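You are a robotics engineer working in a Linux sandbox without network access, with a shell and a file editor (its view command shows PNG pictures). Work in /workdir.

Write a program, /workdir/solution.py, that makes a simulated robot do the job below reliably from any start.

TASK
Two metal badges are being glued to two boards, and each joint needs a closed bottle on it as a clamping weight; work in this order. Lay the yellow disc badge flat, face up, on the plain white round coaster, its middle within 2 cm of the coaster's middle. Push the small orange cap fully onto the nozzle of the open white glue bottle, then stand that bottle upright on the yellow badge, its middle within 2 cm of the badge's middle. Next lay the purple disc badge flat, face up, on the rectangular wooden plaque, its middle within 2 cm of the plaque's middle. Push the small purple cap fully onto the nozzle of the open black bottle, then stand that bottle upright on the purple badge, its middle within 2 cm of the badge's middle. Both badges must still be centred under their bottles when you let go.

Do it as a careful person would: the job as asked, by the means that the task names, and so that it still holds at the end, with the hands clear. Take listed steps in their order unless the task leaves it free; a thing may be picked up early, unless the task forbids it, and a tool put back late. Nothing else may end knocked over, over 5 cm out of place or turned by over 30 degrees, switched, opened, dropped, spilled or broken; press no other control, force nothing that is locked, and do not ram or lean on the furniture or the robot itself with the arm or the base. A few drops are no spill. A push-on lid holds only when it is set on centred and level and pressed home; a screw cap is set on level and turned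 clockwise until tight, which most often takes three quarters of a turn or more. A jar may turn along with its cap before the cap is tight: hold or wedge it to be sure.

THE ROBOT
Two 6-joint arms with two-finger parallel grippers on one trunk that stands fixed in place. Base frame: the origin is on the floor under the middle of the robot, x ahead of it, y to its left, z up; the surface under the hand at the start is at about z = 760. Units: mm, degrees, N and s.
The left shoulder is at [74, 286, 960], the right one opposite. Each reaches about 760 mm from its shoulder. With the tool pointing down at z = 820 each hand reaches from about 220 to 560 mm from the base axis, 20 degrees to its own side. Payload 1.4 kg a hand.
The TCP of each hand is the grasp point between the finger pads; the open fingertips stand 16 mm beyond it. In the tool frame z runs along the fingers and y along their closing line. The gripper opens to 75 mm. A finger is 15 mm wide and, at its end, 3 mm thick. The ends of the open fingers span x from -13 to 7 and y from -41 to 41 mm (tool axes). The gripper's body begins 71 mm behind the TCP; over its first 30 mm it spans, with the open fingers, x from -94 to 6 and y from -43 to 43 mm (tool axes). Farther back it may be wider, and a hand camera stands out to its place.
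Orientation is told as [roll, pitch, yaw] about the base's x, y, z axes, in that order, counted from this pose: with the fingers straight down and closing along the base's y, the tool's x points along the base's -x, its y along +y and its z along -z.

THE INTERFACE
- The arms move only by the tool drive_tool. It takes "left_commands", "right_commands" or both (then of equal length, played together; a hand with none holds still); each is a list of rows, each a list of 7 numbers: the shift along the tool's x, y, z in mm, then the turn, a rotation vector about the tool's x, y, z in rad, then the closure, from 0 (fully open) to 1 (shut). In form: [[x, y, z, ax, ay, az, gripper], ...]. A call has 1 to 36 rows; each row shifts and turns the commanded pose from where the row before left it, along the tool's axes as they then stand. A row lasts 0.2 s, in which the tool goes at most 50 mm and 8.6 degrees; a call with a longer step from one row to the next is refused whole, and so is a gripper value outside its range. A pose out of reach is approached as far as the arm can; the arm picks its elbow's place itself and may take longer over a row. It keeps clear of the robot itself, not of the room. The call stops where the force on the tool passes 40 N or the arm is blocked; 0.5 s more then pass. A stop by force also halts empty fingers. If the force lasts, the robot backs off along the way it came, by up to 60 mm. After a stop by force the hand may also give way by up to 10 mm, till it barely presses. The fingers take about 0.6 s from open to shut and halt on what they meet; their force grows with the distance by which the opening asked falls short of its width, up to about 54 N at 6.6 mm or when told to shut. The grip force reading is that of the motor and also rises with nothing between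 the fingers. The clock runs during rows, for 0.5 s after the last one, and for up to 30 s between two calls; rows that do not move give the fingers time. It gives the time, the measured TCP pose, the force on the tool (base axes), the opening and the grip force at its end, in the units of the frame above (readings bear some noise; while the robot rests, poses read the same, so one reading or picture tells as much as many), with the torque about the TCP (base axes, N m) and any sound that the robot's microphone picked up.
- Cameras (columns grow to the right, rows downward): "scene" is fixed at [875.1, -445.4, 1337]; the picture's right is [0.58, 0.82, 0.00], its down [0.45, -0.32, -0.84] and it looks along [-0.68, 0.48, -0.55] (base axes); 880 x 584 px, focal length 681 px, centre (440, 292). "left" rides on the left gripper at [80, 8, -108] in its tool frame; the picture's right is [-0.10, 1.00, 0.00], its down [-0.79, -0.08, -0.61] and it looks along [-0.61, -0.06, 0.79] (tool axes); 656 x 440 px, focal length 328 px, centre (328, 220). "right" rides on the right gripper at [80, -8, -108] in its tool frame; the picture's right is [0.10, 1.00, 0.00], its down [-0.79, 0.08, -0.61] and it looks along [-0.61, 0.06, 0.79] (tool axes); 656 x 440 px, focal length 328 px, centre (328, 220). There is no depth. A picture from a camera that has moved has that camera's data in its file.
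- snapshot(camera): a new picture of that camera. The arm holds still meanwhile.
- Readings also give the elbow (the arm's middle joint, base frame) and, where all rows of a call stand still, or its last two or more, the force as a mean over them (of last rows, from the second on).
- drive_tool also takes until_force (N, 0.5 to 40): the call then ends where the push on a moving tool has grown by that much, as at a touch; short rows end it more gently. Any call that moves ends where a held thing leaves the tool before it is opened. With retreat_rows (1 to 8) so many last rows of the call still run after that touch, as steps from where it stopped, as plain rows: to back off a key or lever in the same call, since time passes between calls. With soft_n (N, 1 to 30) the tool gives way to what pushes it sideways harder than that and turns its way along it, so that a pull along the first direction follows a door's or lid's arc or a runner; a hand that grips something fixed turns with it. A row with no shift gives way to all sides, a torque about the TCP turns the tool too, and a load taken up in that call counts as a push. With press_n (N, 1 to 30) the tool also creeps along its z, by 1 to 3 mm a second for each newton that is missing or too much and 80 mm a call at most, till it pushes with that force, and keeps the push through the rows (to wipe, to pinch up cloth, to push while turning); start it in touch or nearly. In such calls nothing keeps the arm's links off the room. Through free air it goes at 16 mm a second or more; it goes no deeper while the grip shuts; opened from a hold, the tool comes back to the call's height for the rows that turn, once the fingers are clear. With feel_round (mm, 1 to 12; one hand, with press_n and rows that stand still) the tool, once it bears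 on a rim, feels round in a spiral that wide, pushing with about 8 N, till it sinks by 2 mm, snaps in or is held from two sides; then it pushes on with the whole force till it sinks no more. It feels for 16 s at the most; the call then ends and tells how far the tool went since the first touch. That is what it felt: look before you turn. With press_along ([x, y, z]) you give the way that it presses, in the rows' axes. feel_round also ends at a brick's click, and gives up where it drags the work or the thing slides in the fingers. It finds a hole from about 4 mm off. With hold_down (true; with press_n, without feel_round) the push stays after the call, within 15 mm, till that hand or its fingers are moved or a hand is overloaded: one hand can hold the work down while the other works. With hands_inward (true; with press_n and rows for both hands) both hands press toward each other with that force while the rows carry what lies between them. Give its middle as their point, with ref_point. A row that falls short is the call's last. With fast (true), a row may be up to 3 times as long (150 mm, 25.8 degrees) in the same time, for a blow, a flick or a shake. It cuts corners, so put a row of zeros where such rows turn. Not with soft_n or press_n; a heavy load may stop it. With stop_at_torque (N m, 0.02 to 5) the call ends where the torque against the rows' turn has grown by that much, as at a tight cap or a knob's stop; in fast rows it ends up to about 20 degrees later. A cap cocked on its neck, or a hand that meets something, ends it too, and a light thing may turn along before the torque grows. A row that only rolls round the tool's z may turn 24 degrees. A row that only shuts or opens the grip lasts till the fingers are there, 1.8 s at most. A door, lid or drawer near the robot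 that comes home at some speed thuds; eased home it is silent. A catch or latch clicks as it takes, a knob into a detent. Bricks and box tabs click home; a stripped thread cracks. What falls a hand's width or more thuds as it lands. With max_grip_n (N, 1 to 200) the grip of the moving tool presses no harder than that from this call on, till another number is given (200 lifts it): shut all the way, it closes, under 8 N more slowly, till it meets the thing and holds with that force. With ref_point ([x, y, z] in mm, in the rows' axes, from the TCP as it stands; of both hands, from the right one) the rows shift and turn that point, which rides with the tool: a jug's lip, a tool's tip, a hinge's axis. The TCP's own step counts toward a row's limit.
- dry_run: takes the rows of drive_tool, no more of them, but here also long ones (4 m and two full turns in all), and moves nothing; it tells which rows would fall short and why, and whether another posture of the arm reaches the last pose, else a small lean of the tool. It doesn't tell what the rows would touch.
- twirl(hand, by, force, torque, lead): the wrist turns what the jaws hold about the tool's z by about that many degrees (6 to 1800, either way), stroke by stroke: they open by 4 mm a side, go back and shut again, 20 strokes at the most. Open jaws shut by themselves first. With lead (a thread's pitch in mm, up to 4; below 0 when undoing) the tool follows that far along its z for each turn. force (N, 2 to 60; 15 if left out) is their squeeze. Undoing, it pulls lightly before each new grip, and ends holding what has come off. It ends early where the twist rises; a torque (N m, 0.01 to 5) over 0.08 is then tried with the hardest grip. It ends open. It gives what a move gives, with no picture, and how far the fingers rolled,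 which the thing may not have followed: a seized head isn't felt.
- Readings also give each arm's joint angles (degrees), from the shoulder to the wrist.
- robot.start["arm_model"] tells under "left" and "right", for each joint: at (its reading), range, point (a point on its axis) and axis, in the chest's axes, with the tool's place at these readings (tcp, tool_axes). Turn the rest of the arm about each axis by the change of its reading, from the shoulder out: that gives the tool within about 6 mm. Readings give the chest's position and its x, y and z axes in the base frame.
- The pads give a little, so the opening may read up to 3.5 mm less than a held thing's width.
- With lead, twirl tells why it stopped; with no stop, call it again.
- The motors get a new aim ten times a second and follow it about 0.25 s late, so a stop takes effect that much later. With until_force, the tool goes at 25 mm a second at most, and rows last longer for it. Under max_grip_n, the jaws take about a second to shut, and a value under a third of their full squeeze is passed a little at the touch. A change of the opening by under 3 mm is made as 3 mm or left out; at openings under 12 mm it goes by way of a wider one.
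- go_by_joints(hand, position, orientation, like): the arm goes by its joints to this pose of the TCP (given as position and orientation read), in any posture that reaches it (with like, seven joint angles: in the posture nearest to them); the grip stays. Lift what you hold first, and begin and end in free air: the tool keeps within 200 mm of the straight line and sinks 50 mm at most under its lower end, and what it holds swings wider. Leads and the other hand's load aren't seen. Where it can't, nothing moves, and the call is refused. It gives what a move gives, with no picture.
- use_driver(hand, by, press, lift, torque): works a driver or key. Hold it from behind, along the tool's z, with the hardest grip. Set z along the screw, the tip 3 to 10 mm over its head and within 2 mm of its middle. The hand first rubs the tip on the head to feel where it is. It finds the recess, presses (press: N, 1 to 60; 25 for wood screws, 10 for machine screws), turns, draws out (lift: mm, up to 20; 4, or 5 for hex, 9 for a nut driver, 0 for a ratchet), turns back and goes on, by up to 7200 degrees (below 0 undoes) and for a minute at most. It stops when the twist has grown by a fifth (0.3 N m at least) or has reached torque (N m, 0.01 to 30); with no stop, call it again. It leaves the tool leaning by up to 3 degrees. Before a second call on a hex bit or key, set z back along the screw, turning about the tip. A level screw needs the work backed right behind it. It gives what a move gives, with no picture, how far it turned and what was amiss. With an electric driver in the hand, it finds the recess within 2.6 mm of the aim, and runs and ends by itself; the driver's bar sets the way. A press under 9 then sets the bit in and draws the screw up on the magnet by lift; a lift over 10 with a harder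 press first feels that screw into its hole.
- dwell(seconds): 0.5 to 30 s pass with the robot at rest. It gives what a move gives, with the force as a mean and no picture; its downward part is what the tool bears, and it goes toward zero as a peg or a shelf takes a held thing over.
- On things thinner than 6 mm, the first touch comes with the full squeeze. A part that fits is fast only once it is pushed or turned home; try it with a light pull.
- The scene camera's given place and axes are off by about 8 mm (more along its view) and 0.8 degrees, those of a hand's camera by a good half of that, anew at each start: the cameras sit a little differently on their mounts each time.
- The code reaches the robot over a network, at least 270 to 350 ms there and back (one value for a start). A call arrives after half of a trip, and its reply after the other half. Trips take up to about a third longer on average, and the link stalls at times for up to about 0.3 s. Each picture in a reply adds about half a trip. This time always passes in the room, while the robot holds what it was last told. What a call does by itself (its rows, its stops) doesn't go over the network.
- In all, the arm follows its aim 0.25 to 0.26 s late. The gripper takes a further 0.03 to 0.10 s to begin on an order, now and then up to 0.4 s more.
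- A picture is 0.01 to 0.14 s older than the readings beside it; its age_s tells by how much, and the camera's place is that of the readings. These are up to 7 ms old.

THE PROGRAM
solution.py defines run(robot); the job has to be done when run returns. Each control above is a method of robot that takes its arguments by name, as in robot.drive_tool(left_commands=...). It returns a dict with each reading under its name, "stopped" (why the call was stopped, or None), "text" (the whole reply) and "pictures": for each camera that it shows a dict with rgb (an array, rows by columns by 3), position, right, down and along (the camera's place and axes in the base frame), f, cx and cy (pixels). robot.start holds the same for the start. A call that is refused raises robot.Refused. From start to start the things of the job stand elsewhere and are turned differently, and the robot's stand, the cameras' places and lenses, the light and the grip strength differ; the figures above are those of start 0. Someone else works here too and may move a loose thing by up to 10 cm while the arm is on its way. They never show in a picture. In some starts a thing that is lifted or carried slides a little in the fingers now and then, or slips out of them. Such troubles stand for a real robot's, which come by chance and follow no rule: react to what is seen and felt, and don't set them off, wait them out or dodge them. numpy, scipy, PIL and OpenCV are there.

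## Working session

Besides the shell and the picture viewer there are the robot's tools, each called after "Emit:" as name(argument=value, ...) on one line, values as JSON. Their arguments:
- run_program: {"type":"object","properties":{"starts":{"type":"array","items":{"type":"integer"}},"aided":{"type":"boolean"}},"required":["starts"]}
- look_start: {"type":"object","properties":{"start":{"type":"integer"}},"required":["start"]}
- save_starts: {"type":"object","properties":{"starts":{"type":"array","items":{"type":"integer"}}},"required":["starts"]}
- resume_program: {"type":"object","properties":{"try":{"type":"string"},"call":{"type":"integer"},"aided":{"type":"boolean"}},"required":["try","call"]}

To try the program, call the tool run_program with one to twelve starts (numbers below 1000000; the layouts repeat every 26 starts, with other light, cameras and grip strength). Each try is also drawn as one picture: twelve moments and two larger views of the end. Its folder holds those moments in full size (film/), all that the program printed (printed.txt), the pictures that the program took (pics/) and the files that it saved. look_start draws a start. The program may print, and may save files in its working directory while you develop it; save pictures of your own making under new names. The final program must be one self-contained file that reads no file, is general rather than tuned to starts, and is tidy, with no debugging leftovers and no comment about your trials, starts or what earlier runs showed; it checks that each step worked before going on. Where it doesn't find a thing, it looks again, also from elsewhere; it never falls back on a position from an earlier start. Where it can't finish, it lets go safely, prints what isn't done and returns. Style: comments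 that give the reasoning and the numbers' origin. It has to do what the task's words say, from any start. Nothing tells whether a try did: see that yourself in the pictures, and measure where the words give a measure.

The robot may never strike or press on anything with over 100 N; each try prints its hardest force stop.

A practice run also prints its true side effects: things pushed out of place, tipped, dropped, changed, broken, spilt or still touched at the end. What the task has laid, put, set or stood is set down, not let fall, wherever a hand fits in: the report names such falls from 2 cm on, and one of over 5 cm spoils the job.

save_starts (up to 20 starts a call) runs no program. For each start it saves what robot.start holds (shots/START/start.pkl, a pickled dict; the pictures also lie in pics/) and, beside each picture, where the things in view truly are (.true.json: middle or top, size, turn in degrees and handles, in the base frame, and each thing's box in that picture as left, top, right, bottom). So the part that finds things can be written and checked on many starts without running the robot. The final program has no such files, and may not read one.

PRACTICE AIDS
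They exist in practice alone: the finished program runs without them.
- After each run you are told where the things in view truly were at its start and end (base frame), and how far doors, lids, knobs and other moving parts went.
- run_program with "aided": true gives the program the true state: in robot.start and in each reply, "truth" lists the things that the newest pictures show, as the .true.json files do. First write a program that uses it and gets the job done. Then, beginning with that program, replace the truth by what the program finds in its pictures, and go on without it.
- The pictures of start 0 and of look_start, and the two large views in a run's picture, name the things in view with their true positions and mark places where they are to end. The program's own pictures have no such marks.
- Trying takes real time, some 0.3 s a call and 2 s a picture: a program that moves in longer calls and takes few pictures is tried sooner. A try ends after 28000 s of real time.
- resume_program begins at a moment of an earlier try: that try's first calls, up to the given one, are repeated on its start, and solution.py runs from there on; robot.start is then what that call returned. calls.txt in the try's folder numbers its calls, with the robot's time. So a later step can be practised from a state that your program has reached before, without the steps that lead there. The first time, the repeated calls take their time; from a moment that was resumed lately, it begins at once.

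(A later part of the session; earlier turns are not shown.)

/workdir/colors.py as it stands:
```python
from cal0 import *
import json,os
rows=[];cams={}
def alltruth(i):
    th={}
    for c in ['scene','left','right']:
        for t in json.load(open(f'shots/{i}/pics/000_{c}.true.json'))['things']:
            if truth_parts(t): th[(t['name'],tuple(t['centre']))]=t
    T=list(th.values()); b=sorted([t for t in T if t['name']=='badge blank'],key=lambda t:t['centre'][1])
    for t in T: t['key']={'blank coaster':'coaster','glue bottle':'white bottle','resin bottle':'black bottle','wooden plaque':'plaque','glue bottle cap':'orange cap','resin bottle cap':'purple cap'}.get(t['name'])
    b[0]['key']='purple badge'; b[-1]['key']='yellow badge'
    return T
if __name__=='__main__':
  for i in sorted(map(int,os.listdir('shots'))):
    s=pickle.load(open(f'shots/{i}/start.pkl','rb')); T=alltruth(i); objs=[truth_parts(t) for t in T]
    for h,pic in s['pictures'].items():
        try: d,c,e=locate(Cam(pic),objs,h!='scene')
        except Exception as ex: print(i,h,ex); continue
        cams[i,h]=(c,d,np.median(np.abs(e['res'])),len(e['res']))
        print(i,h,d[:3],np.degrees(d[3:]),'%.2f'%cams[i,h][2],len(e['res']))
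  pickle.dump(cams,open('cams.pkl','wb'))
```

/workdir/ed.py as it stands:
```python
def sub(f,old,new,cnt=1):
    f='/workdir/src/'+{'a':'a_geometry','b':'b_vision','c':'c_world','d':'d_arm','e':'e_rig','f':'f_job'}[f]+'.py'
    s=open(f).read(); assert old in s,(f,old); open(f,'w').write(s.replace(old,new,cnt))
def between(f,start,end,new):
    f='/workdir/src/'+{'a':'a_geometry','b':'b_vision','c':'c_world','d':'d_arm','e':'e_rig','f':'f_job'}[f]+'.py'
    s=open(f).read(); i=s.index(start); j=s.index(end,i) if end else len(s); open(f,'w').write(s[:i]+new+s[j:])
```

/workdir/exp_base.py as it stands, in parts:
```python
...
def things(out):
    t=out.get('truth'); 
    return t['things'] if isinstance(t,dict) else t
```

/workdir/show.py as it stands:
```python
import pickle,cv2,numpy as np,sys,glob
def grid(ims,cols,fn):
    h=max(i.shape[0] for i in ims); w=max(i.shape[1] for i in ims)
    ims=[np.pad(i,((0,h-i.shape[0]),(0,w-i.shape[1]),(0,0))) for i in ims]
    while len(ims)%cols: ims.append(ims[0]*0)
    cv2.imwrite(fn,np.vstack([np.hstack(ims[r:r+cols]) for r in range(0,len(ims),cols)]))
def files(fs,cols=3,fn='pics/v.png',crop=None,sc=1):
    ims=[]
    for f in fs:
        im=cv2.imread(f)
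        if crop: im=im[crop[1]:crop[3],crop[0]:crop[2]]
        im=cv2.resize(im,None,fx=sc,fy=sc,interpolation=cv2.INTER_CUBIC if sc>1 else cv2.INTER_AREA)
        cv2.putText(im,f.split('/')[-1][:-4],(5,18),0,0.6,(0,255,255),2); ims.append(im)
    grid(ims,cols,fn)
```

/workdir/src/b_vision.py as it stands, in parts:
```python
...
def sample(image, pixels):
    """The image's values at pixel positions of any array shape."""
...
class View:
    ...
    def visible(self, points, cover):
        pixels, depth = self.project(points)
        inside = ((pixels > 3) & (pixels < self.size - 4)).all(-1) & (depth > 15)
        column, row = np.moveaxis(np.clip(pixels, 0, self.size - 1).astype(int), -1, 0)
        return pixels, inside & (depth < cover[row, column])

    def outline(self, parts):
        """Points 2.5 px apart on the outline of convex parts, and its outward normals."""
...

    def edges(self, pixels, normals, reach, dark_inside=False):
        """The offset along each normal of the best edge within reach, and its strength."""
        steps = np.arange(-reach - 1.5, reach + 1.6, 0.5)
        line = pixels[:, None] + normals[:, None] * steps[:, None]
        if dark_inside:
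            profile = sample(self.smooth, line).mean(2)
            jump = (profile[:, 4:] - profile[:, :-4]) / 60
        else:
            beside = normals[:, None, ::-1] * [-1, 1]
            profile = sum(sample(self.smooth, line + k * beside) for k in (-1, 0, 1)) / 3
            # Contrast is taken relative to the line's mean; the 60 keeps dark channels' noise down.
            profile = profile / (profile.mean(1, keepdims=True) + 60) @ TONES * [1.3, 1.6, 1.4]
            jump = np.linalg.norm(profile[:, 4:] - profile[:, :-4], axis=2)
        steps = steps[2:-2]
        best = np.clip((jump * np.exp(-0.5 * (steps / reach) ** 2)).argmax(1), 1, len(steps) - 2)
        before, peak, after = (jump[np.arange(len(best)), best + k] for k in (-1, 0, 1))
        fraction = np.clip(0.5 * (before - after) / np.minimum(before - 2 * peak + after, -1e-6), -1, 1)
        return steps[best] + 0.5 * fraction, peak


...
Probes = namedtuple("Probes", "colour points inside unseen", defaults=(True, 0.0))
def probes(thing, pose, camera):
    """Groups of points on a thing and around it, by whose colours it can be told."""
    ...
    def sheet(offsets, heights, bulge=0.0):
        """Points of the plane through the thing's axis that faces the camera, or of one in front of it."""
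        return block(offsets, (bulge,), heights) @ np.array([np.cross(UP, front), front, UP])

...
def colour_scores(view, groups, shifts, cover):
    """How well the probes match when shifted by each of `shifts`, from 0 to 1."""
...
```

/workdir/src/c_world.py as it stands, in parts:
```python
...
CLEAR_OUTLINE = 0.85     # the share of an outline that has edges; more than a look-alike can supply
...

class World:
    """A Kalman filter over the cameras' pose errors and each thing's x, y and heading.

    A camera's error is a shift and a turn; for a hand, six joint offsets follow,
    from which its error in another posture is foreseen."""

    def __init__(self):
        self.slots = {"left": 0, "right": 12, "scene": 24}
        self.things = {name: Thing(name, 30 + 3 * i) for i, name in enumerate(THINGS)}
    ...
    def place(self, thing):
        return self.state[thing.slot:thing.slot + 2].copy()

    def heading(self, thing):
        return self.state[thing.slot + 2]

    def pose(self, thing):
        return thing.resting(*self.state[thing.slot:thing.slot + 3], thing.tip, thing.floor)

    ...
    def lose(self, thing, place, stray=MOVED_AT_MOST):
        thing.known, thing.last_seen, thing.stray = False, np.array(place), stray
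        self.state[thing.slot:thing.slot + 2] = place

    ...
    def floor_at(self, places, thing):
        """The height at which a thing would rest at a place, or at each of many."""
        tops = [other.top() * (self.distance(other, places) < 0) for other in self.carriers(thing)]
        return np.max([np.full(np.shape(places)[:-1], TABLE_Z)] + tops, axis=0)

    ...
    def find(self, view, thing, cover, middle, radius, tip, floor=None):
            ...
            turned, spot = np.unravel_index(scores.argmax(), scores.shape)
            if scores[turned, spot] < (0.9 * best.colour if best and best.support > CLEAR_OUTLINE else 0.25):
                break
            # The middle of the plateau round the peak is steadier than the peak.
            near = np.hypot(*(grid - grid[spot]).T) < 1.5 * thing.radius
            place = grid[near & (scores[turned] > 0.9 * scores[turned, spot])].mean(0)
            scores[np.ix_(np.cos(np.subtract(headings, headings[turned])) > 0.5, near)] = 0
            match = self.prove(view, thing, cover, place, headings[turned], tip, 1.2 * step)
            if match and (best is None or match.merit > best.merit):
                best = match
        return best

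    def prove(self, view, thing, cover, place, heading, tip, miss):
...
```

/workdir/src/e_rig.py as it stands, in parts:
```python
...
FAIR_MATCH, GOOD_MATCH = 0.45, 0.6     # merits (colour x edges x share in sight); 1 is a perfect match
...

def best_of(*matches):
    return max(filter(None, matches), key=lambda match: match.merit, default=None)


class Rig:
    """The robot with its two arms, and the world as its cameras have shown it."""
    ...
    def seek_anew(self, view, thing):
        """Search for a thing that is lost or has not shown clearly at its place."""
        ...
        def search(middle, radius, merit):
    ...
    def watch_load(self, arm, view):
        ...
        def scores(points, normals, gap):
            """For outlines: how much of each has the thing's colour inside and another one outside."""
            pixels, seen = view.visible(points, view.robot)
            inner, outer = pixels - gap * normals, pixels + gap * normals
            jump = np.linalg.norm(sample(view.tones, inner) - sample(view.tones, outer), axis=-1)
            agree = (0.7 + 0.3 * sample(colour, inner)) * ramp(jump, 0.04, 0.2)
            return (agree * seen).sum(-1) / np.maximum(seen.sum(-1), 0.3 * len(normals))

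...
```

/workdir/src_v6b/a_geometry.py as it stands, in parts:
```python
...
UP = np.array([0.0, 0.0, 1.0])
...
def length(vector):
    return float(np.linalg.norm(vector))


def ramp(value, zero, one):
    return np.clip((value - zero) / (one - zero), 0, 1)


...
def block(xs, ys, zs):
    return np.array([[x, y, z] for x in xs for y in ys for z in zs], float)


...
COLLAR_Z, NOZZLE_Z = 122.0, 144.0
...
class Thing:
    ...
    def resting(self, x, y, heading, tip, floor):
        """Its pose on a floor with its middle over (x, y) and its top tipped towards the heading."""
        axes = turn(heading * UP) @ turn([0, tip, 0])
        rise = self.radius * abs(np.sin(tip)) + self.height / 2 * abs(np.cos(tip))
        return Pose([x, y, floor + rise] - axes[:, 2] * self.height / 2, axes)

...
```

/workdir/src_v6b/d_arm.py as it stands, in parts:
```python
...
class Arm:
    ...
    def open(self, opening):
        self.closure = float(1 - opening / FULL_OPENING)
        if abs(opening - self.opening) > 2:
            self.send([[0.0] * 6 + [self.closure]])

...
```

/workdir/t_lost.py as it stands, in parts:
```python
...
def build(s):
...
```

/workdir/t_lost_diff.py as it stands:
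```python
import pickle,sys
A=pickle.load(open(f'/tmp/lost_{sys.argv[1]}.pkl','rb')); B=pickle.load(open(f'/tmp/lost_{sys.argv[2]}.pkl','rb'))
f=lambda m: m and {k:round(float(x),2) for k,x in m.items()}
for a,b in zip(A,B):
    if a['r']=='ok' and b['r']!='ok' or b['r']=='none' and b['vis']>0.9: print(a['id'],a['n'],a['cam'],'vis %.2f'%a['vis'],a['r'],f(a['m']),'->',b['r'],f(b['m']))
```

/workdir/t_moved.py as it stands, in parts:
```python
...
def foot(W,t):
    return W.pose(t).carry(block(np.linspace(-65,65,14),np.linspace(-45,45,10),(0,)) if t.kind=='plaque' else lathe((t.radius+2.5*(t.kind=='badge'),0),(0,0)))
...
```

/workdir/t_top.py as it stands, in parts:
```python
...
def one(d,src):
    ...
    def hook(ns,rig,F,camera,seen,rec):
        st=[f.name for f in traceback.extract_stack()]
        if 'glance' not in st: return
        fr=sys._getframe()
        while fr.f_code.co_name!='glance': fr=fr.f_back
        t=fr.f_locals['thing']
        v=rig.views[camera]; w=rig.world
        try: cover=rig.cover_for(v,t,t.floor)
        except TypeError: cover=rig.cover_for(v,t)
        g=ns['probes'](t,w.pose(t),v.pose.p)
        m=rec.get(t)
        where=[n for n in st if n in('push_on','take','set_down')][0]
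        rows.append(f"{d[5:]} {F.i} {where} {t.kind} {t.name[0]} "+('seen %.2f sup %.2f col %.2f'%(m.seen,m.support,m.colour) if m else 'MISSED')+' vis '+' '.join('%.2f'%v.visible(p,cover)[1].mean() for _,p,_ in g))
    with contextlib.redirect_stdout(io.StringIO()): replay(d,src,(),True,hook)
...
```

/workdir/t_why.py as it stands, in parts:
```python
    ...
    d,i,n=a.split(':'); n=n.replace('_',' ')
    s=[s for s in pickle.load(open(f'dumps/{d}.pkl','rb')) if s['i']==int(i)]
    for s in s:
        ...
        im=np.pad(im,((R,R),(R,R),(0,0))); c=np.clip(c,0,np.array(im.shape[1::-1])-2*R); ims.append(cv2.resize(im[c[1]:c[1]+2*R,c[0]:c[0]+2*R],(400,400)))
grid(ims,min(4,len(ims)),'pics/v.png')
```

View /workdir/pics/v.png

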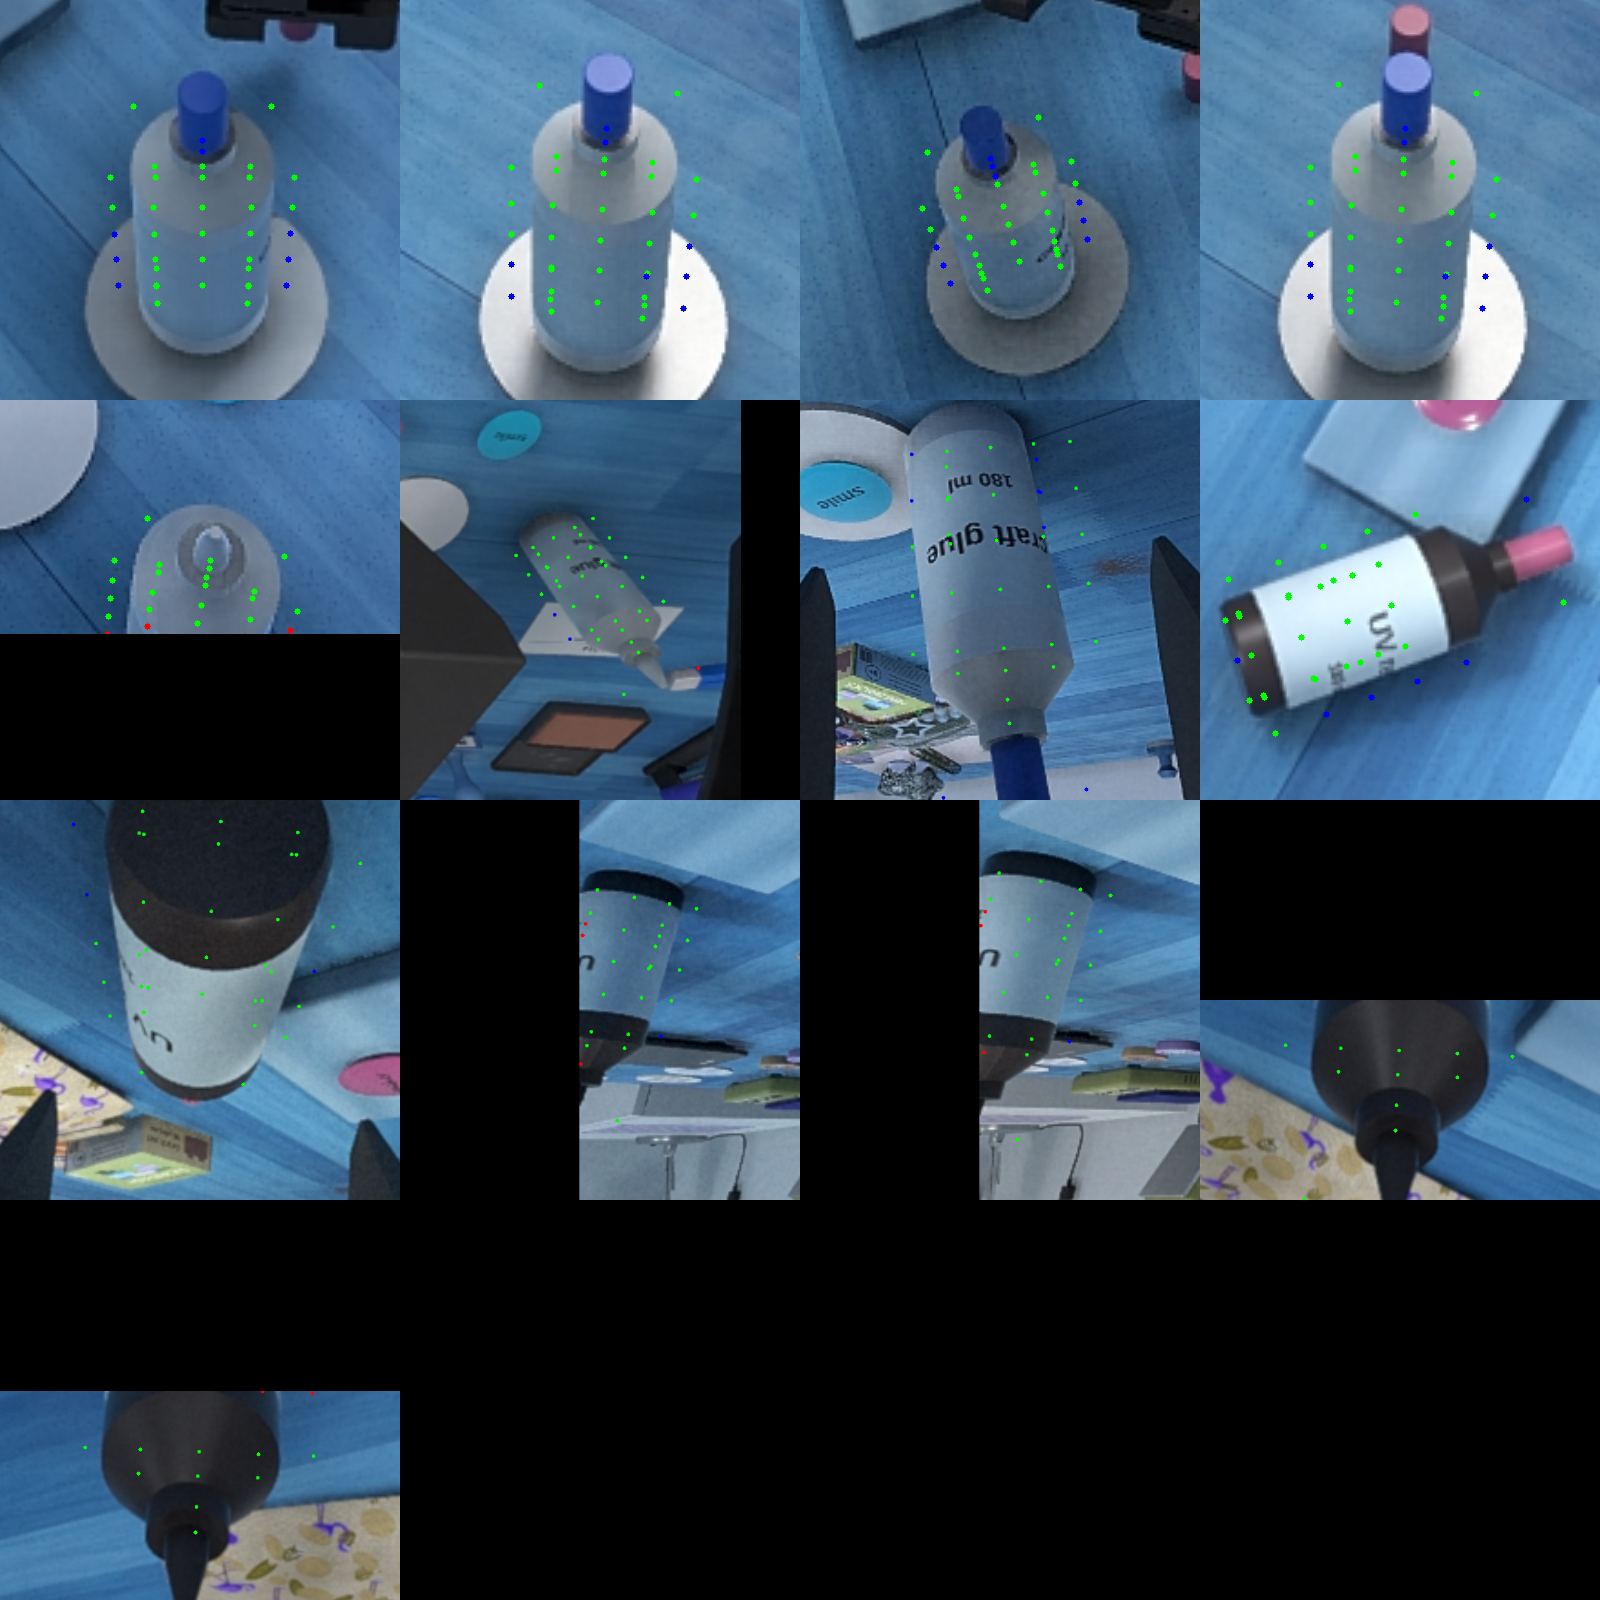

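```bash
cd /workdir && cat > /tmp/e1.py <<'E'
import sys; sys.path.insert(0,'/workdir')
from ed import *
between('b','''        # Both bottles wear a pale label; their own colour shows at the end''','''        beside = np.vstack([sheet((-31, 31)''','''        # Both bottles wear a pale label.  Their own colour shows at shoulder and collar, or from behind at the foot.
        # From close by, the outline of the top tells enough, and the label may be out of the picture.
        top = np.vstack([sheet((-16, 0, 16), (92, 100)), sheet((0,), (108, 117), bulge=10)])
        from_behind, unseen = sight[2] < 92 - length(sight[:2]) / 2, 0.7 * (length(sight - COLLAR_Z * UP) < 230)
        groups = [Probes("label", sheet((-17, 0, 17), (8, 30, 50, 70)), unseen=unseen),
                  Probes("pale", sheet((-16, 16), (36, 50, 64), bulge=12), unseen=unseen),
                  Probes(thing.colour, sheet((-16, 0, 16), (6, 12)) if from_behind else top)]
''')
between('e','''            # A part of a standing thing can pass''','''        if thing.known:
            place, (in_sight''','''            # A part of a standing thing can pass for a part of a lying one, and a poor outline for anything.
            return best_of(*(match for match in matches if match and match.seen > (0.75 if match.tip else 0.5)
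                             and match.merit > max(merit, FAIR_MATCH * (match.support < 0.8))))

''')
E
python3 /tmp/e1.py && sed -i 's/^grid(ims,/ims=[i[...,::-1] for i in ims]; grid(ims,/' t_why.py; python3 t_lost.py a bottle 2 2>&1 | cut -c1-190 | tail -40; python3 t_lost_diff.py base_bottle a_bottle | grep -v "'seen': 0.4"
```

```text
black bottle  scene 0 raised 0 tipped 0:  | vis>0.15 ok   0 none  84 WRONG  0  | vis>0.50 ok  32 none  27 WRONG  0  | vis>0.90 ok 111 none   0 WRONG  0
black bottle  scene 0 raised 0 tipped 1:  | vis>0.15 ok   0 none   0 WRONG  0  | vis>0.50 ok   1 none   1 WRONG  0  | vis>0.90 ok   0 none   0 WRONG  0
black bottle  scene 0 raised 1 tipped 0:  | vis>0.15 ok   0 none   0 WRONG  0  | vis>0.50 ok   0 none   0 WRONG  0  | vis>0.90 ok  25 none   0 WRONG  0
black bottle  scene 1 raised 0 tipped 0:  | vis>0.15 ok   2 none   1 WRONG  0  | vis>0.50 ok   6 none   3 WRONG  1  | vis>0.90 ok 123 none   0 WRONG  1
black bottle  scene 1 raised 0 tipped 1:  | vis>0.15 ok   0 none   0 WRONG  0  | vis>0.50 ok   0 none   0 WRONG  0  | vis>0.90 ok   0 none   2 WRONG  0
white bottle  scene 0 raised 0 tipped 0:  | vis>0.15 ok   0 none  49 WRONG  0  | vis>0.50 ok  23 none   6 WRONG  0  | vis>0.90 ok  89 none   6 WRONG  0
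white bottle  scene 0 raised 1 tipped 0:  | vis>0.15 ok   3 none 109 WRONG  0  | vis>0.50 ok  17 none  12 WRONG  0  | vis>0.90 ok  41 none   0 WRONG  0
white bottle  scene 1 raised 0 tipped 0:  | vis>0.15 ok   0 none   1 WRONG  0  | vis>0.50 ok   4 none  20 WRONG  0  | vis>0.90 ok  46 none   0 WRONG  0
white bottle  scene 1 raised 1 tipped 0:  | vis>0.15 ok   0 none   0 WRONG  0  | vis>0.50 ok   3 none   3 WRONG  0  | vis>0.90 ok  85 none   4 WRONG  0
time 0.2526378460478216
015_start14:13 black bottle scene vis 0.92 {'tip': 0.0, 'seen': 0.76, 'support': 0.87, 'colour': 0.83, 'merit': 0.55, 'off': 21.3}
033_start830168:13 black bottle scene vis 0.55 {'tip': 0.0, 'seen': 0.61, 'support': 0.97, 'colour': 0.33, 'merit': 0.25, 'off': 23.01}
015_start16:0 white bottle scene vis 0.74 ok {'tip': 0.0, 'seen': 0.83, 'support': 1.0, 'colour': 0.57, 'merit': 0.52, 'off': 0.38} -> none None
015_start16:12 white bottle scene vis 0.75 ok {'tip': 0.0, 'seen': 0.78, 'support': 1.0, 'colour': 0.33, 'merit': 0.29, 'off': 1.12} -> none None
015_start16:150 white bottle scene vis 1.00 ok {'tip': 0.0, 'seen': 1.0, 'support': 0.97, 'colour': 0.36, 'merit': 0.34, 'off': 0.24} -> none None
033_start30011:0 white bottle right vis 0.97 ok {'tip': 0.0, 'seen': 0.78, 'support': 0.66, 'colour': 0.63, 'merit': 0.24, 'off': 1.57} -> none None
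033_start41234:0 white bottle right vis 0.52 ok {'tip': 0.0, 'seen': 0.53, 'support': 0.76, 'colour': 0.82, 'merit': 0.35, 'off': 2.6} -> none None
033_start507835:0 white bottle right vis 0.65 ok {'tip': 0.0, 'seen': 0.54, 'support': 0.77, 'colour': 0.58, 'merit': 0.25, 'off': 1.46} -> none None
033_start52777:0 white bottle right vis 1.00 ok {'tip': 0.0, 'seen': 1.0, 'support': 0.75, 'colour': 0.79, 'merit': 0.45, 'off': 3.9} -> none None
037_start10:84 white bottle scene vis 0.95 ok {'tip': 0.0, 'seen': 0.82, 'support': 0.72, 'colour': 0.36, 'merit': 0.17, 'off': 3.1} -> none None
037_start2:103 black bottle scene vis 0.56 ok {'tip': 0.0, 'seen': 0.63, 'support': 0.96, 'colour': 0.32, 'merit': 0.23, 'off': 0.14} -> none None
037_start2:163 white bottle scene vis 1.00 ok {'tip': 0.0, 'seen': 1.0, 'support': 0.88, 'colour': 0.43, 'merit': 0.34, 'off': 2.08} -> none None
037_start3:96 white bottle scene vis 0.96 none None -> none None
037_start7:0 white bottle right vis 1.00 ok {'tip': 0.0, 'seen': 1.0, 'support': 0.7, 'colour': 0.83, 'merit': 0.4, 'off': 1.32} -> none None
037_start7:70 white bottle left vis 1.00 none None -> none None
037_start7:76 white bottle left vis 1.00 none None -> none None
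037_start7:79 white bottle left vis 0.93 none None -> none None
037_start7:231 black bottle scene vis 1.00 none None -> none None
037_start7:275 black bottle scene vis 1.00 none None -> none None
037_start8:75 black bottle left vis 0.54 ok {'tip': 0.0, 'seen': 0.5, 'support': 0.98, 'colour': 0.68, 'merit': 0.46, 'off': 5.97} -> none None
```

```bash
cd /workdir && cat > t_why2.py <<'E'
from t_lost import *
for a in sys.argv[1:]:
    d,i,n=a.split(':'); n=n.replace('_',' ')
    for s in [s for s in pickle.load(open(f'dumps/{d}.pkl','rb')) if s['i']==int(i)][:1]:
        rig,v=build(s); w=rig.world; t=rig.things[n]; place,h=w.place(t),w.heading(t); print('==',a,s['camera'],'tip',t.tip,'floor',t.floor,'heading',np.degrees(h).round())
        op=World.prove; ocs=colour_scores
        def prove(self,view,thing,cover,p,heading,tip,miss):
            m=op(self,view,thing,cover,p,heading,tip,miss)
            g=thing.resting(*p,heading,tip,self.floor_at(p,thing)); sc=colour_scores(view,probes(thing,g,view.pose.p),np.zeros((1,3)),cover)[0]
            print('  try',(p-place).round(),'h',np.degrees(heading).round(),'tip',round(tip,1),'fl',self.floor_at(p,thing),'col %.2f'%sc,'->',m and ((m.place-place).round(),round(m.support,2),round(m.seen,2),round(float(m.colour),2))); return m
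        World.prove=prove
        t.touched=True; w.lose(t,place+np.random.default_rng(s['i']).normal(0,25,2)); rig.seek_anew(v,t); World.prove=op
E
python3 t_why2.py 037_start7:231:black_bottle 037_start7:70:white_bottle 037_start2:163:white_bottle 015_start16:150:white_bottle| sed 's/np.float64//g'
```

```text
== 037_start7:231:black_bottle scene tip 1.5707963267948966 floor 760.0 heading 50.0
  try [21.  6.] h 50.0 tip 0.0 fl 760.0 col 0.48 -> None
  try [29. 48.] h 50.0 tip 0.0 fl 760.0 col 0.33 -> None
  try [-43. -48.] h 50.0 tip 0.0 fl 760.0 col 0.26 -> None
  try [29. 96.] h 50.0 tip 0.0 fl 760.0 col 0.31 -> None
  try [ 5. 32.] h 0.0 tip 1.6 fl 760.0 col 0.76 -> None
  try [13.  8.] h 75.0 tip 1.6 fl 760.0 col 0.60 -> None
  try [17. 36.] h 300.0 tip 1.6 fl 774.0 col 0.63 -> None
  try [-19. -32.] h 285.0 tip 1.6 fl 760.0 col 0.53 -> None
  try [ 9. 44.] h 300.0 tip 1.6 fl 774.0 col 0.63 -> None
  try [ 5. 40.] h 15.0 tip 1.6 fl 774.0 col 0.41 -> None
== 037_start7:70:white_bottle left tip 0.0 floor 760.0 heading -0.0
  try [ 7. -6.] h -0.0 tip 0.0 fl 760.0 col 0.73 -> None
  try [ 57. -38.] h -0.0 tip 0.0 fl 760.0 col 0.55 -> None
  try [110. -69.] h -0.0 tip 0.0 fl 760.0 col 0.46 -> None
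  try [ 36. -11.] h -0.0 tip 0.0 fl 760.0 col 0.43 -> None
  try [ -4. -15.] h 165.0 tip 1.6 fl 760.0 col 0.55 -> None
  try [ 36. -11.] h 0.0 tip 1.6 fl 760.0 col 0.62 -> None
  try [108. -31.] h 165.0 tip 1.6 fl 760.0 col 0.60 -> None
  try [ 40. -19.] h 165.0 tip 1.6 fl 760.0 col 0.59 -> None
  try [  4. -27.] h -0.0 tip 0.0 fl 764.0 col 0.35 -> None
  try [-31. -41.] h 225.0 tip 1.6 fl 764.0 col 0.73 -> None
  try [ 20. -35.] h 165.0 tip 1.6 fl 764.0 col 0.65 -> None
  try [-12. -27.] h 45.0 tip 1.6 fl 764.0 col 0.58 -> None
  try [ 20. -43.] h 315.0 tip 1.6 fl 764.0 col 0.52 -> None
  try [-20. -71.] h 315.0 tip 1.6 fl 770.0 col 0.40 -> None
  try [ -4. -67.] h 195.0 tip 1.6 fl 770.0 col 0.34 -> None
== 037_start2:163:white_bottle scene tip 0.0 floor 770.0 heading -21.0
  try [28. 37.] h -21.0 tip 0.0 fl 760.0 col 0.46 -> None
  try [48. -3.] h -21.0 tip 0.0 fl 760.0 col 0.34 -> None
  try [-59. -30.] h 195.0 tip 1.6 fl 760.0 col 0.72 -> None
  try [-52.   5.] h 195.0 tip 1.6 fl 760.0 col 0.43 -> None
  try [-21. -46.] h 225.0 tip 1.6 fl 760.0 col 0.51 -> None
  try [38. 34.] h 150.0 tip 1.6 fl 760.0 col 0.35 -> None
  try [ 16. -11.] h -21.0 tip 0.0 fl 764.0 col 0.58 -> None
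  try [ 4. 25.] h -21.0 tip 0.0 fl 764.0 col 0.49 -> None
  try [32. 29.] h -21.0 tip 0.0 fl 764.0 col 0.33 -> None
  try [-40. -19.] h 225.0 tip 1.6 fl 764.0 col 0.78 -> None
  try [ 0. 21.] h 45.0 tip 1.6 fl 764.0 col 0.67 -> None
  try [28.  1.] h 240.0 tip 1.6 fl 764.0 col 0.46 -> None
  try [-10. -24.] h 0.0 tip 1.6 fl 764.0 col 0.50 -> None
  try [  8. -11.] h -21.0 tip 0.0 fl 770.0 col 0.57 -> None
  try [  4. -11.] h 15.0 tip 1.6 fl 770.0 col 0.71 -> None
  try [-16.  -3.] h 225.0 tip 1.6 fl 770.0 col 0.55 -> None
  try [16.  5.] h 300.0 tip 1.6 fl 770.0 col 0.45 -> None
  try [-16.   5.] h 90.0 tip 1.6 fl 770.0 col 0.33 -> None
== 015_start16:150:white_bottle scene tip 0.0 floor 770.0 heading -15.0
  try [48.  8.] h -15.0 tip 0.0 fl 760.0 col 0.35 -> None
  try [-4. 52.] h -15.0 tip 0.0 fl 760.0 col 0.33 -> None
  try [40. 24.] h 285.0 tip 1.6 fl 760.0 col 0.25 -> None
  try [-32. -36.] h 300.0 tip 1.6 fl 760.0 col 0.27 -> None
  try [20. 44.] h 165.0 tip 1.6 fl 760.0 col 0.26 -> None
  try [ 4. 24.] h -15.0 tip 0.0 fl 764.0 col 0.27 -> None
  try [24.  0.] h -15.0 tip 0.0 fl 764.0 col 0.56 -> None
  try [-24.  -4.] h -15.0 tip 0.0 fl 764.0 col 0.33 -> None
  try [  8. -20.] h 225.0 tip 1.6 fl 764.0 col 0.52 -> None
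  try [ 4. 28.] h 165.0 tip 1.6 fl 764.0 col 0.49 -> None
  try [-24.   8.] h 240.0 tip 1.6 fl 764.0 col 0.47 -> None
  try [-4. 28.] h 45.0 tip 1.6 fl 764.0 col 0.51 -> None
  try [16. -4.] h -15.0 tip 0.0 fl 770.0 col 0.55 -> None
  try [ -0. -12.] h 210.0 tip 1.6 fl 770.0 col 0.52 -> None
  try [ -0. -12.] h 45.0 tip 1.6 fl 770.0 col 0.51 -> None
  try [-16.  -4.] h 270.0 tip 1.6 fl 770.0 col 0.45 -> None
  try [-12.  -8.] h 120.0 tip 1.6 fl 770.0 col 0.37 -> None
```

```bash
cd /workdir && cat t_survey.py | head -40; (time python3 t_survey.py) > /tmp/survey_a.txt 2>&1; tail -40 /tmp/survey_a.txt | cut -c1-200
```

```text
from dev import *
exec(source())
from show import grid
from colors import alltruth
np.set_printoptions(precision=1,suppress=True,linewidth=190)
class Fake:
    def __init__(s,st): s.start=st
starts=list(map(int,sys.argv[1:])) or sorted(map(int,os.listdir('shots')))
for i in starts:
    s=pickle.load(open(f'shots/{i}/start.pkl','rb')); T={t['key']:np.array(t['centre'][:2]) for t in alltruth(i)}
    t0=time.time(); rig=Rig(Fake(s)); pass
    n=[]
    for c in ('scene','left','right'): n.append(len(rig.look(c,s['pictures'][c])))
    E={k:rig.world.place(t)-T[k] for k,t in rig.things.items() if t.known and k in T}
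    m=np.median(list(E.values()),0)
    print(i,all(a.mount_found for a in rig.arms.values()),n,'off',m,'unknown',[k for k,t in rig.things.items() if not t.known],{k:(e-m).round(0).tolist() for k,e in E.items() if length(e-m)>3},'%.1fs'%(time.time()-t0))
2128 True [8, 7, 1] off [ 1.1 -1.9] unknown [] {} 0.8s
2129 True [6, 7, 7] off [-0.3  1.5] unknown ['black bottle'] {} 0.7s
2130 True [8, 7, 8] off [ 0.  -3.1] unknown [] {} 0.6s
2131 True [8, 7, 8] off [-1.6  1.5] unknown [] {} 0.5s
2132 True [8, 8, 7] off [4.3 0.6] unknown [] {} 0.6s
2133 True [8, 6, 7] off [ 1.4 -2.2] unknown [] {} 0.6s
2134 True [8, 8, 6] off [-4.1 -0.8] unknown [] {} 0.5s
2135 True [8, 7, 7] off [-2.6  0.4] unknown [] {} 0.6s
2136 True [8, 8, 7] off [-4.5  0.6] unknown [] {'white bottle': [3.0, -1.0], 'black bottle': [-3.0, 0.0]} 0.6s
2137 True [8, 7, 7] off [1.7 5.2] unknown [] {} 0.7s
2138 True [8, 6, 7] off [-0.8 -6.3] unknown [] {} 0.6s
2139 True [8, 7, 7] off [-0.9 -3.4] unknown [] {} 0.5s
2140 True [8, 7, 7] off [-4.5 -0.3] unknown [] {} 0.6s
2141 True [8, 7, 7] off [-2.3  2.9] unknown [] {} 0.6s
2142 True [7, 7, 7] off [ 0.6 -2.9] unknown ['white bottle'] {} 0.7s
2143 True [8, 7, 8] off [-5.1  4.7] unknown [] {} 0.5s
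2144 True [8, 4, 5] off [-1.   0.1] unknown [] {} 0.6s
2145 True [8, 8, 7] off [ 1.4 -0.5] unknown [] {} 0.5s
2146 True [8, 5, 8] off [-1.9 -4.2] unknown [] {} 0.5s
2147 True [8, 3, 8] off [ 0.6 -3.7] unknown [] {} 0.7s
2148 True [8, 7, 7] off [-0.7  0.2] unknown [] {} 0.6s
2149 True [8, 8, 4] off [2. 4.] unknown [] {} 0.6s
2150 True [8, 7, 7] off [-1.5 -0.4] unknown [] {} 0.6s
2151 True [8, 5, 7] off [-3.9 -1. ] unknown [] {} 0.5s
2152 True [6, 7, 7] off [-3.9 -5. ] unknown [] {} 0.7s
2153 True [7, 7, 8] off [-0.4  0.6] unknown [] {'white bottle': [3.0, -0.0], 'black bottle': [-4.0, -0.0]} 0.6s
2154 True [8, 7, 8] off [ 1.6 -3. ] unknown [] {} 0.5s
2155 True [8, 7, 7] off [-0.7  0.2] unknown [] {} 0.6s
2156 True [8, 7, 8] off [-1.3  1.6] unknown [] {} 0.6s
2157 True [8, 8, 7] off [-1.3  2.3] unknown [] {} 0.6s
2158 True [8, 7, 7] off [-0.   3.5] unknown [] {} 0.7s
5001 True [8, 7, 7] off [0.  6.9] unknown [] {} 0.6s
77777 True [8, 8, 8] off [ 0.2 -1.7] unknown [] {} 0.5s
123456 True [8, 6, 7] off [ 0.5 -3.2] unknown [] {} 0.7s
400000 True [5, 7, 8] off [-2.1 -1.8] unknown [] {} 0.8s
999999 True [8, 3, 8] off [ 0.7 -3.1] unknown [] {} 0.6s

real	2m23.031s
user	2m22.755s
sys	0m1.044s
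```

```bash
cd /workdir && mkdir -p /tmp/old && cp -r src /tmp/old/new_src && sed -i 's/^exec(source())/SRC=os.environ.get("SRC"); exec("\\n\\n".join(open(f).read() for f in sorted(glob.glob(SRC+"\/*.py"))) if SRC else source())/' t_survey.py && SRC=src_v6b python3 t_survey.py > /tmp/survey_base.txt 2>&1
cat > t_survey_rep.py <<'E'
import sys,re,ast
for f in sys.argv[1:]:
    L=[l for l in open(f) if ' off ' in l]; n=[ast.literal_eval(re.search(r'\[\d+, \d+, \d+\]',l).group()) for l in L]
    unk=[(l.split()[0],re.search(r"unknown (\[.*?\])",l).group(1)) for l in L if 'unknown []' not in l]
    big=[l.strip() for l in L if any(abs(float(x))>8 for x in re.findall(r'-?\d+\.\d+',re.search(r'\{.*\}',l).group()))]
    print(f,len(L),'seen',[sum(x[k] for x in n) for k in range(3)],'unknown',len(unk),unk); print(*big,sep='\n')
E
python3 t_survey_rep.py /tmp/survey_base.txt /tmp/survey_a.txt
```

```text
/tmp/survey_base.txt 207 seen [1600, 1310, 1363] unknown 16 [('29', "['black bottle']"), ('38', "['white bottle']"), ('2006', "['white bottle']"), ('2007', "['white bottle']"), ('2015', "['black bottle']"), ('2019', "['black bottle']"), ('2029', "['white bottle']"), ('2031', "['white bottle']"), ('2037', "['white bottle']"), ('2045', "['black bottle']"), ('2059', "['black bottle']"), ('2061', "['white bottle']"), ('2076', "['white bottle']"), ('2081', "['white bottle']"), ('2110', "['white bottle']"), ('2129', "['black bottle']")]

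/tmp/survey_a.txt 207 seen [1605, 1311, 1365] unknown 12 [('12', "['white bottle']"), ('38', "['white bottle']"), ('2019', "['black bottle']"), ('2029', "['white bottle']"), ('2061', "['white bottle']"), ('2076', "['white bottle']"), ('2091', "['white bottle']"), ('2092', "['white bottle', 'coaster']"), ('2110', "['white bottle']"), ('2115', "['white bottle']"), ('2129', "['black bottle']"), ('2142', "['white bottle']")]
```

```bash
cd /workdir && cp -r src /tmp/src_a && cat > /tmp/e1.py <<'E'
import sys; sys.path.insert(0,'/workdir')
from ed import *
sub('b','''    def edges(self, pixels''','''    def contrast(self, pixels, normals, gap):
        """From 0 to 1: whether the tones differ between `gap` pixels inside an outline and as far outside."""
        inner, outer = (sample(self.tones, pixels + side * gap * normals) for side in (-1, 1))
        return ramp(np.linalg.norm(inner - outer, axis=-1), 0.04, 0.2)

    def edges(self, pixels''')
sub('e','''            inner, outer = pixels - gap * normals, pixels + gap * normals
            jump = np.linalg.norm(sample(view.tones, inner) - sample(view.tones, outer), axis=-1)
            agree = (0.7 + 0.3 * sample(colour, inner)) * ramp(jump, 0.04, 0.2)
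''','''            agree = (0.7 + 0.3 * sample(colour, pixels - gap * normals)) * view.contrast(pixels, normals, gap)
''')
sub('c','''            if match and (best is None or match.merit > best.merit):
                best = match
        return best
''','''            if thing.kind == "bottle" and not (match and match.support > CLEAR_OUTLINE):
                best = best_of(best, self.prove_nearby(view, thing, cover, place, headings[turned], tip, floor))
            best = best_of(best, match)
        return best

    def prove_nearby(self, view, thing, cover, place, heading, tip, floor):
        """A bottle's colours can miss its place by 2 cm: prove it where, that far round, most edges agree."""
        steps = np.arange(-21, 22, 3)
        shifts, tries = block(steps, steps, (0,)), []
        for heading in heading + np.radians(np.arange(-24, 25, 4) if tip else [0]):
            pose = thing.resting(*place, heading, tip, floor)
            points, normals = (array[::4] for array in thing.outline(view, pose))
            pixels, seen = view.visible(shifts[:, None] + points, cover)
            if seen.any():
                gap = max(2, 2 * view.focal / length(pose.p - view.pose.p))      # 2 mm covers the steps
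                shares = (view.contrast(pixels, normals, gap) * seen).sum(1) / np.maximum(seen.sum(1), len(points) / 2)
                tries.append((shares.max(), heading, *(place + shifts[shares.argmax(), :2])))
        share, heading, *place = max(tries, default=(0, 0))
        return self.prove(view, thing, cover, np.array(place), heading, tip, 4) if share > 0.6 else None
''')
sub('e','''def best_of(*matches):
    return max(filter(None, matches), key=lambda match: match.merit, default=None)


''','')
sub('c','''class World:''','''def best_of(*matches):
    return max(filter(None, matches), key=lambda match: match.merit, default=None)


class World:''')
E
python3 /tmp/e1.py && python3 t_lost.py b bottle 2 2>&1 | cut -c1-190 | tail -40; python3 t_lost_diff.py base_bottle b_bottle | grep -v "'seen': 0.4"; python3 t_survey.py > /tmp/survey_b.txt; python3 t_survey_rep.py /tmp/survey_b.txt
```

```text
black bottle  scene 0 raised 0 tipped 0:  | vis>0.15 ok   0 none  84 WRONG  0  | vis>0.50 ok  32 none  27 WRONG  0  | vis>0.90 ok 111 none   0 WRONG  0
black bottle  scene 0 raised 0 tipped 1:  | vis>0.15 ok   0 none   0 WRONG  0  | vis>0.50 ok   2 none   0 WRONG  0  | vis>0.90 ok   0 none   0 WRONG  0
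black bottle  scene 0 raised 1 tipped 0:  | vis>0.15 ok   0 none   0 WRONG  0  | vis>0.50 ok   0 none   0 WRONG  0  | vis>0.90 ok  25 none   0 WRONG  0
black bottle  scene 1 raised 0 tipped 0:  | vis>0.15 ok   2 none   1 WRONG  0  | vis>0.50 ok   6 none   3 WRONG  1  | vis>0.90 ok 123 none   0 WRONG  1
black bottle  scene 1 raised 0 tipped 1:  | vis>0.15 ok   0 none   0 WRONG  0  | vis>0.50 ok   0 none   0 WRONG  0  | vis>0.90 ok   2 none   0 WRONG  0
white bottle  scene 0 raised 0 tipped 0:  | vis>0.15 ok   0 none  49 WRONG  0  | vis>0.50 ok  25 none   4 WRONG  0  | vis>0.90 ok  91 none   4 WRONG  0
white bottle  scene 0 raised 1 tipped 0:  | vis>0.15 ok   4 none 108 WRONG  0  | vis>0.50 ok  17 none  12 WRONG  0  | vis>0.90 ok  41 none   0 WRONG  0
white bottle  scene 1 raised 0 tipped 0:  | vis>0.15 ok   0 none   1 WRONG  0  | vis>0.50 ok   5 none  19 WRONG  0  | vis>0.90 ok  46 none   0 WRONG  0
white bottle  scene 1 raised 1 tipped 0:  | vis>0.15 ok   0 none   0 WRONG  0  | vis>0.50 ok   4 none   2 WRONG  0  | vis>0.90 ok  87 none   2 WRONG  0
time 0.43598278451328365
015_start14:13 black bottle scene vis 0.92 {'tip': 0.0, 'seen': 0.76, 'support': 0.87, 'colour': 0.83, 'merit': 0.55, 'off': 21.3}
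033_start830168:13 black bottle scene vis 0.55 {'tip': 0.0, 'seen': 0.61, 'support': 0.97, 'colour': 0.33, 'merit': 0.25, 'off': 23.01}
015_start16:0 white bottle scene vis 0.74 ok {'tip': 0.0, 'seen': 0.83, 'support': 1.0, 'colour': 0.57, 'merit': 0.52, 'off': 0.38} -> none None
015_start16:12 white bottle scene vis 0.75 ok {'tip': 0.0, 'seen': 0.78, 'support': 1.0, 'colour': 0.33, 'merit': 0.29, 'off': 1.12} -> none None
033_start30011:0 white bottle right vis 0.97 ok {'tip': 0.0, 'seen': 0.78, 'support': 0.66, 'colour': 0.63, 'merit': 0.24, 'off': 1.57} -> none None
037_start10:84 white bottle scene vis 0.95 ok {'tip': 0.0, 'seen': 0.82, 'support': 0.72, 'colour': 0.36, 'merit': 0.17, 'off': 3.1} -> none None
037_start2:103 black bottle scene vis 0.56 ok {'tip': 0.0, 'seen': 0.63, 'support': 0.96, 'colour': 0.32, 'merit': 0.23, 'off': 0.14} -> none None
037_start3:96 white bottle scene vis 0.96 none None -> none None
037_start7:70 white bottle left vis 1.00 none None -> none None
037_start7:76 white bottle left vis 1.00 none None -> none None
037_start7:79 white bottle left vis 0.93 none None -> none None
037_start8:75 black bottle left vis 0.54 ok {'tip': 0.0, 'seen': 0.5, 'support': 0.98, 'colour': 0.68, 'merit': 0.46, 'off': 5.97} -> none None
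/tmp/survey_b.txt 207 seen [1613, 1312, 1373] unknown 8 [('12', "['white bottle']"), ('38', "['white bottle']"), ('2019', "['black bottle']"), ('2076', "['white bottle']"), ('2091', "['white bottle']"), ('2092', "['white bottle', 'coaster']"), ('2115', "['white bottle']"), ('2129', "['black bottle']")]
```

```bash
cd /workdir && python3 replay.py 37:7 2>&1 | cut -c1-230 | sed -n '62,92p'; python3 - <<'E'
import pickle
for s in pickle.load(open('/workdir/dumps/037_start7.pkl','rb')):
    if s['i'] in (70,76,79): print(s['i'],s['truth'].get('white bottle'))
E
```

```text
 56 LOOK left take/see/glance err [-1.3  2.3 -0.9  1.5  0.4 -1.8] wbe[-1.3  0.5] ybe[-2.2  0.6] cr[-1.9  0.3] pe[-3.7  0.3] 
 57 l t93 n5 take/move tcp [439.6 202.  846.1] miss [-1.2 -0.5 -0.6] [-0.1  0.1 -0.2] F [-4.   1.2 -0.8] w 75.0
 58 LOOK left take/glance err [-1.2  0.9 -0.9  1.4  0.3 -2.1] wbe[-2.3  0.2] ybe[-2.6  0. ] cr[-2.3 -0.2] 
 59 l t95 n1 take/relax tcp [439.9 200.2 846.6] went [ 0.1 -0.5  0.7] F [-1.8  1.2  0.1] w 75.0
 60 l t98 n3 take/shut tcp [440.1 200.6 846.7] went [0.2 0.4 0.1] F [-1.8  0.2  0.1] w 47.6
 61 l t100 n6 take/move tcp [438.6 200.8 865.7] miss [-1.6  0.2 -3. ] [-0.   0.6 -0.1] F [ 0.1 -0.7 -4. ] w 47.6
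 62 LOOK left take err [-1.6  1.2 -1.3  1.6  0.5 -2.1] ybe[-2.5  0. ] cr[-2.3 -0.2]  HELD err [-1.1 -0.2  0.6] tilt true 1 est 0.7 NOFIT
 63 LOOK scene  err [-12.6   1.6  -8.2   0.    0.1  -0.7] bbe[-5.1  0.2] pcp[-2.5  0.1] ybe[-2.5 -0. ] pbe[-4.6  1.1] cr[-2.3 -0.2] pe[-4.3  0.1] 
 64 l t109 n7 <genexpr>/set_down/travel/move tcp [463.2 131.3 888.3] miss [ 7.6 -3.7  7.1] [-0.7 -1.7 -0.4] F [-2.1  1.3  0.3] w 12.4
Setback: the white bottle has slipped out of the fingers.
 65 l t110 n1 recover/open tcp [463.3 131.3 888.3] went [ 0.1 -0.  -0. ] F [-2.4  1.3  0.1] w 75.0
 66 l t112 n5 recover/move tcp [463.6 132.2 927.6] miss [ 0.3  1.  -0.7] [-0.  -0.1 -0. ] F [-0.2 -0.4 -2.3] w 75.0
 67 LOOK left recover err [-1.8  1.6 -0.3  2.   0.1 -1.7] pe[-4.2  0.2]  UNKNOWN ['white bottle']
 68 LOOK scene recover err [-13.3   1.7  -7.8   0.    0.1  -0.7] wbe[-2.4  3.7] bbe[-4.9  0.3] pcp[-2.4  0.5] ybe[-2.1  0.1] pbe[-4.3  1.1] cr[-2.1 -0.2] pe[-4.1  0.3] 
Bringing the white bottle to the yellow badge.
 69 l t117 n10 take/travel/move tcp [385.1 175.1 871.8] miss [-0.2 -0.7  0.1] [-0.1 -0.  -0.2] F [ 0.  -0.1  2.9] w 75.0
 70 LOOK left take/see/glance err [-1.1  1.4 -0.2  1.8  0.1 -1.5] pcp[-2.6  0.7] ybe[-2.2  0. ] cr[-1.7 -0.4] pe[-4.   0.2] 
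 71 LOOK left take/see/glance err [-1.1  1.3 -0.2  1.8  0.1 -1.5] pcp[-2.5  0.7] ybe[-2.2 -0.1] cr[-1.7 -0.6] pe[-4.   0.2] 
Setback: the white bottle does not show where it should be.
 72 l t121 n5 recover/move tcp [385.5 174.4 911.5] miss [ 0.1 -0.3 -0. ] [ 0.   0.2 -0.1] F [-0.3 -0.3 -2.3] w 75.0
 73 LOOK left recover err [-1.4  1.8 -1.2  1.8  0.1 -1.6] pcp[-2.6  0.8] ybe[-2.3 -0.1] cr[-1.9 -0.4](0.79) pe[-4.1  0.2]  UNKNOWN ['white bottle']
 74 LOOK scene recover err [-14.2   1.9  -7.4  -0.   -0.   -0.7] wbe[-2.1  3.3] bbe[-5.   0.3] pcp[-2.5  0.9] ybe[-2.1  0.1] pbe[-4.3  1.1] cr[-1.9 -0.3] pe[-4.   0.3] 
Bringing the white bottle to the yellow badge.
 75 l t124 n6 take/travel/move tcp [379.9 145.6 870.2] miss [-1.1  0.3 -1.5] [ 0.2  0.2 -0.1] F [-3.   2.4 -0.9] w 75.0
 76 LOOK left take/see/glance err [-1.8  3.6 -0.1  1.8  0.6 -1.5] ybe[-2.3  0.1] cr[-1.9 -0.3] 
 77 LOOK left take/see/glance err [-1.9  3.7 -0.   1.7  0.6 -1.5] ybe[-2.3  0.2] cr[-1.8 -0.3] 
 78 l t128 n6 take/move tcp [446.5 150.2 846.4] miss [ 0.7  1.2 -0.3] [-0.1  0.1 -0.1] F [-3.7  0.1 -0.8] w 75.0
 79 LOOK left take/glance err [-3.3  1.7 -0.1  1.7  0.7 -1.4] ybe[-2.4  0.3] cr[-2.1 -0.1] 
 80 l t130 n1 take/relax tcp [445.6 148.4 847.7] went [-0.1 -0.2  1.1] F [-1.6 -0.6  0. ] w 75.0
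 81 l t134 n3 take/shut tcp [446.1 147.5 847.9] went [ 0.4 -0.9  0.3] F [-2.   0.5 -0.2] w 48.5
 82 l t136 n6 take/move tcp [445.6 147.9 868. ] miss [-0.4  0.4 -2. ] [0.1 0.3 0. ] F [ 2.7 -2.  -5.2] w 48.1
70 {'name': 'glue bottle', 'centre': [456.0, 146.0, 834.0], 'size': [48.0, 48.0, 144.0], 'yaw': -120.0, 'tilt': 6, 'foot_top_z': [759.0, 909.0], 'at': 70}
76 {'name': 'glue bottle', 'centre': [456.0, 146.0, 834.0], 'size': [48.0, 48.0, 144.0], 'yaw': -120.0, 'tilt': 6, 'foot_top_z': [759.0, 909.0], 'at': 76}
79 {'name': 'glue bottle', 'centre': [456.0, 146.0, 834.0], 'size': [48.0, 48.0, 144.0], 'yaw': -120.0, 'tilt': 6, 'foot_top_z': [759.0, 909.0], 'at': 79}
```

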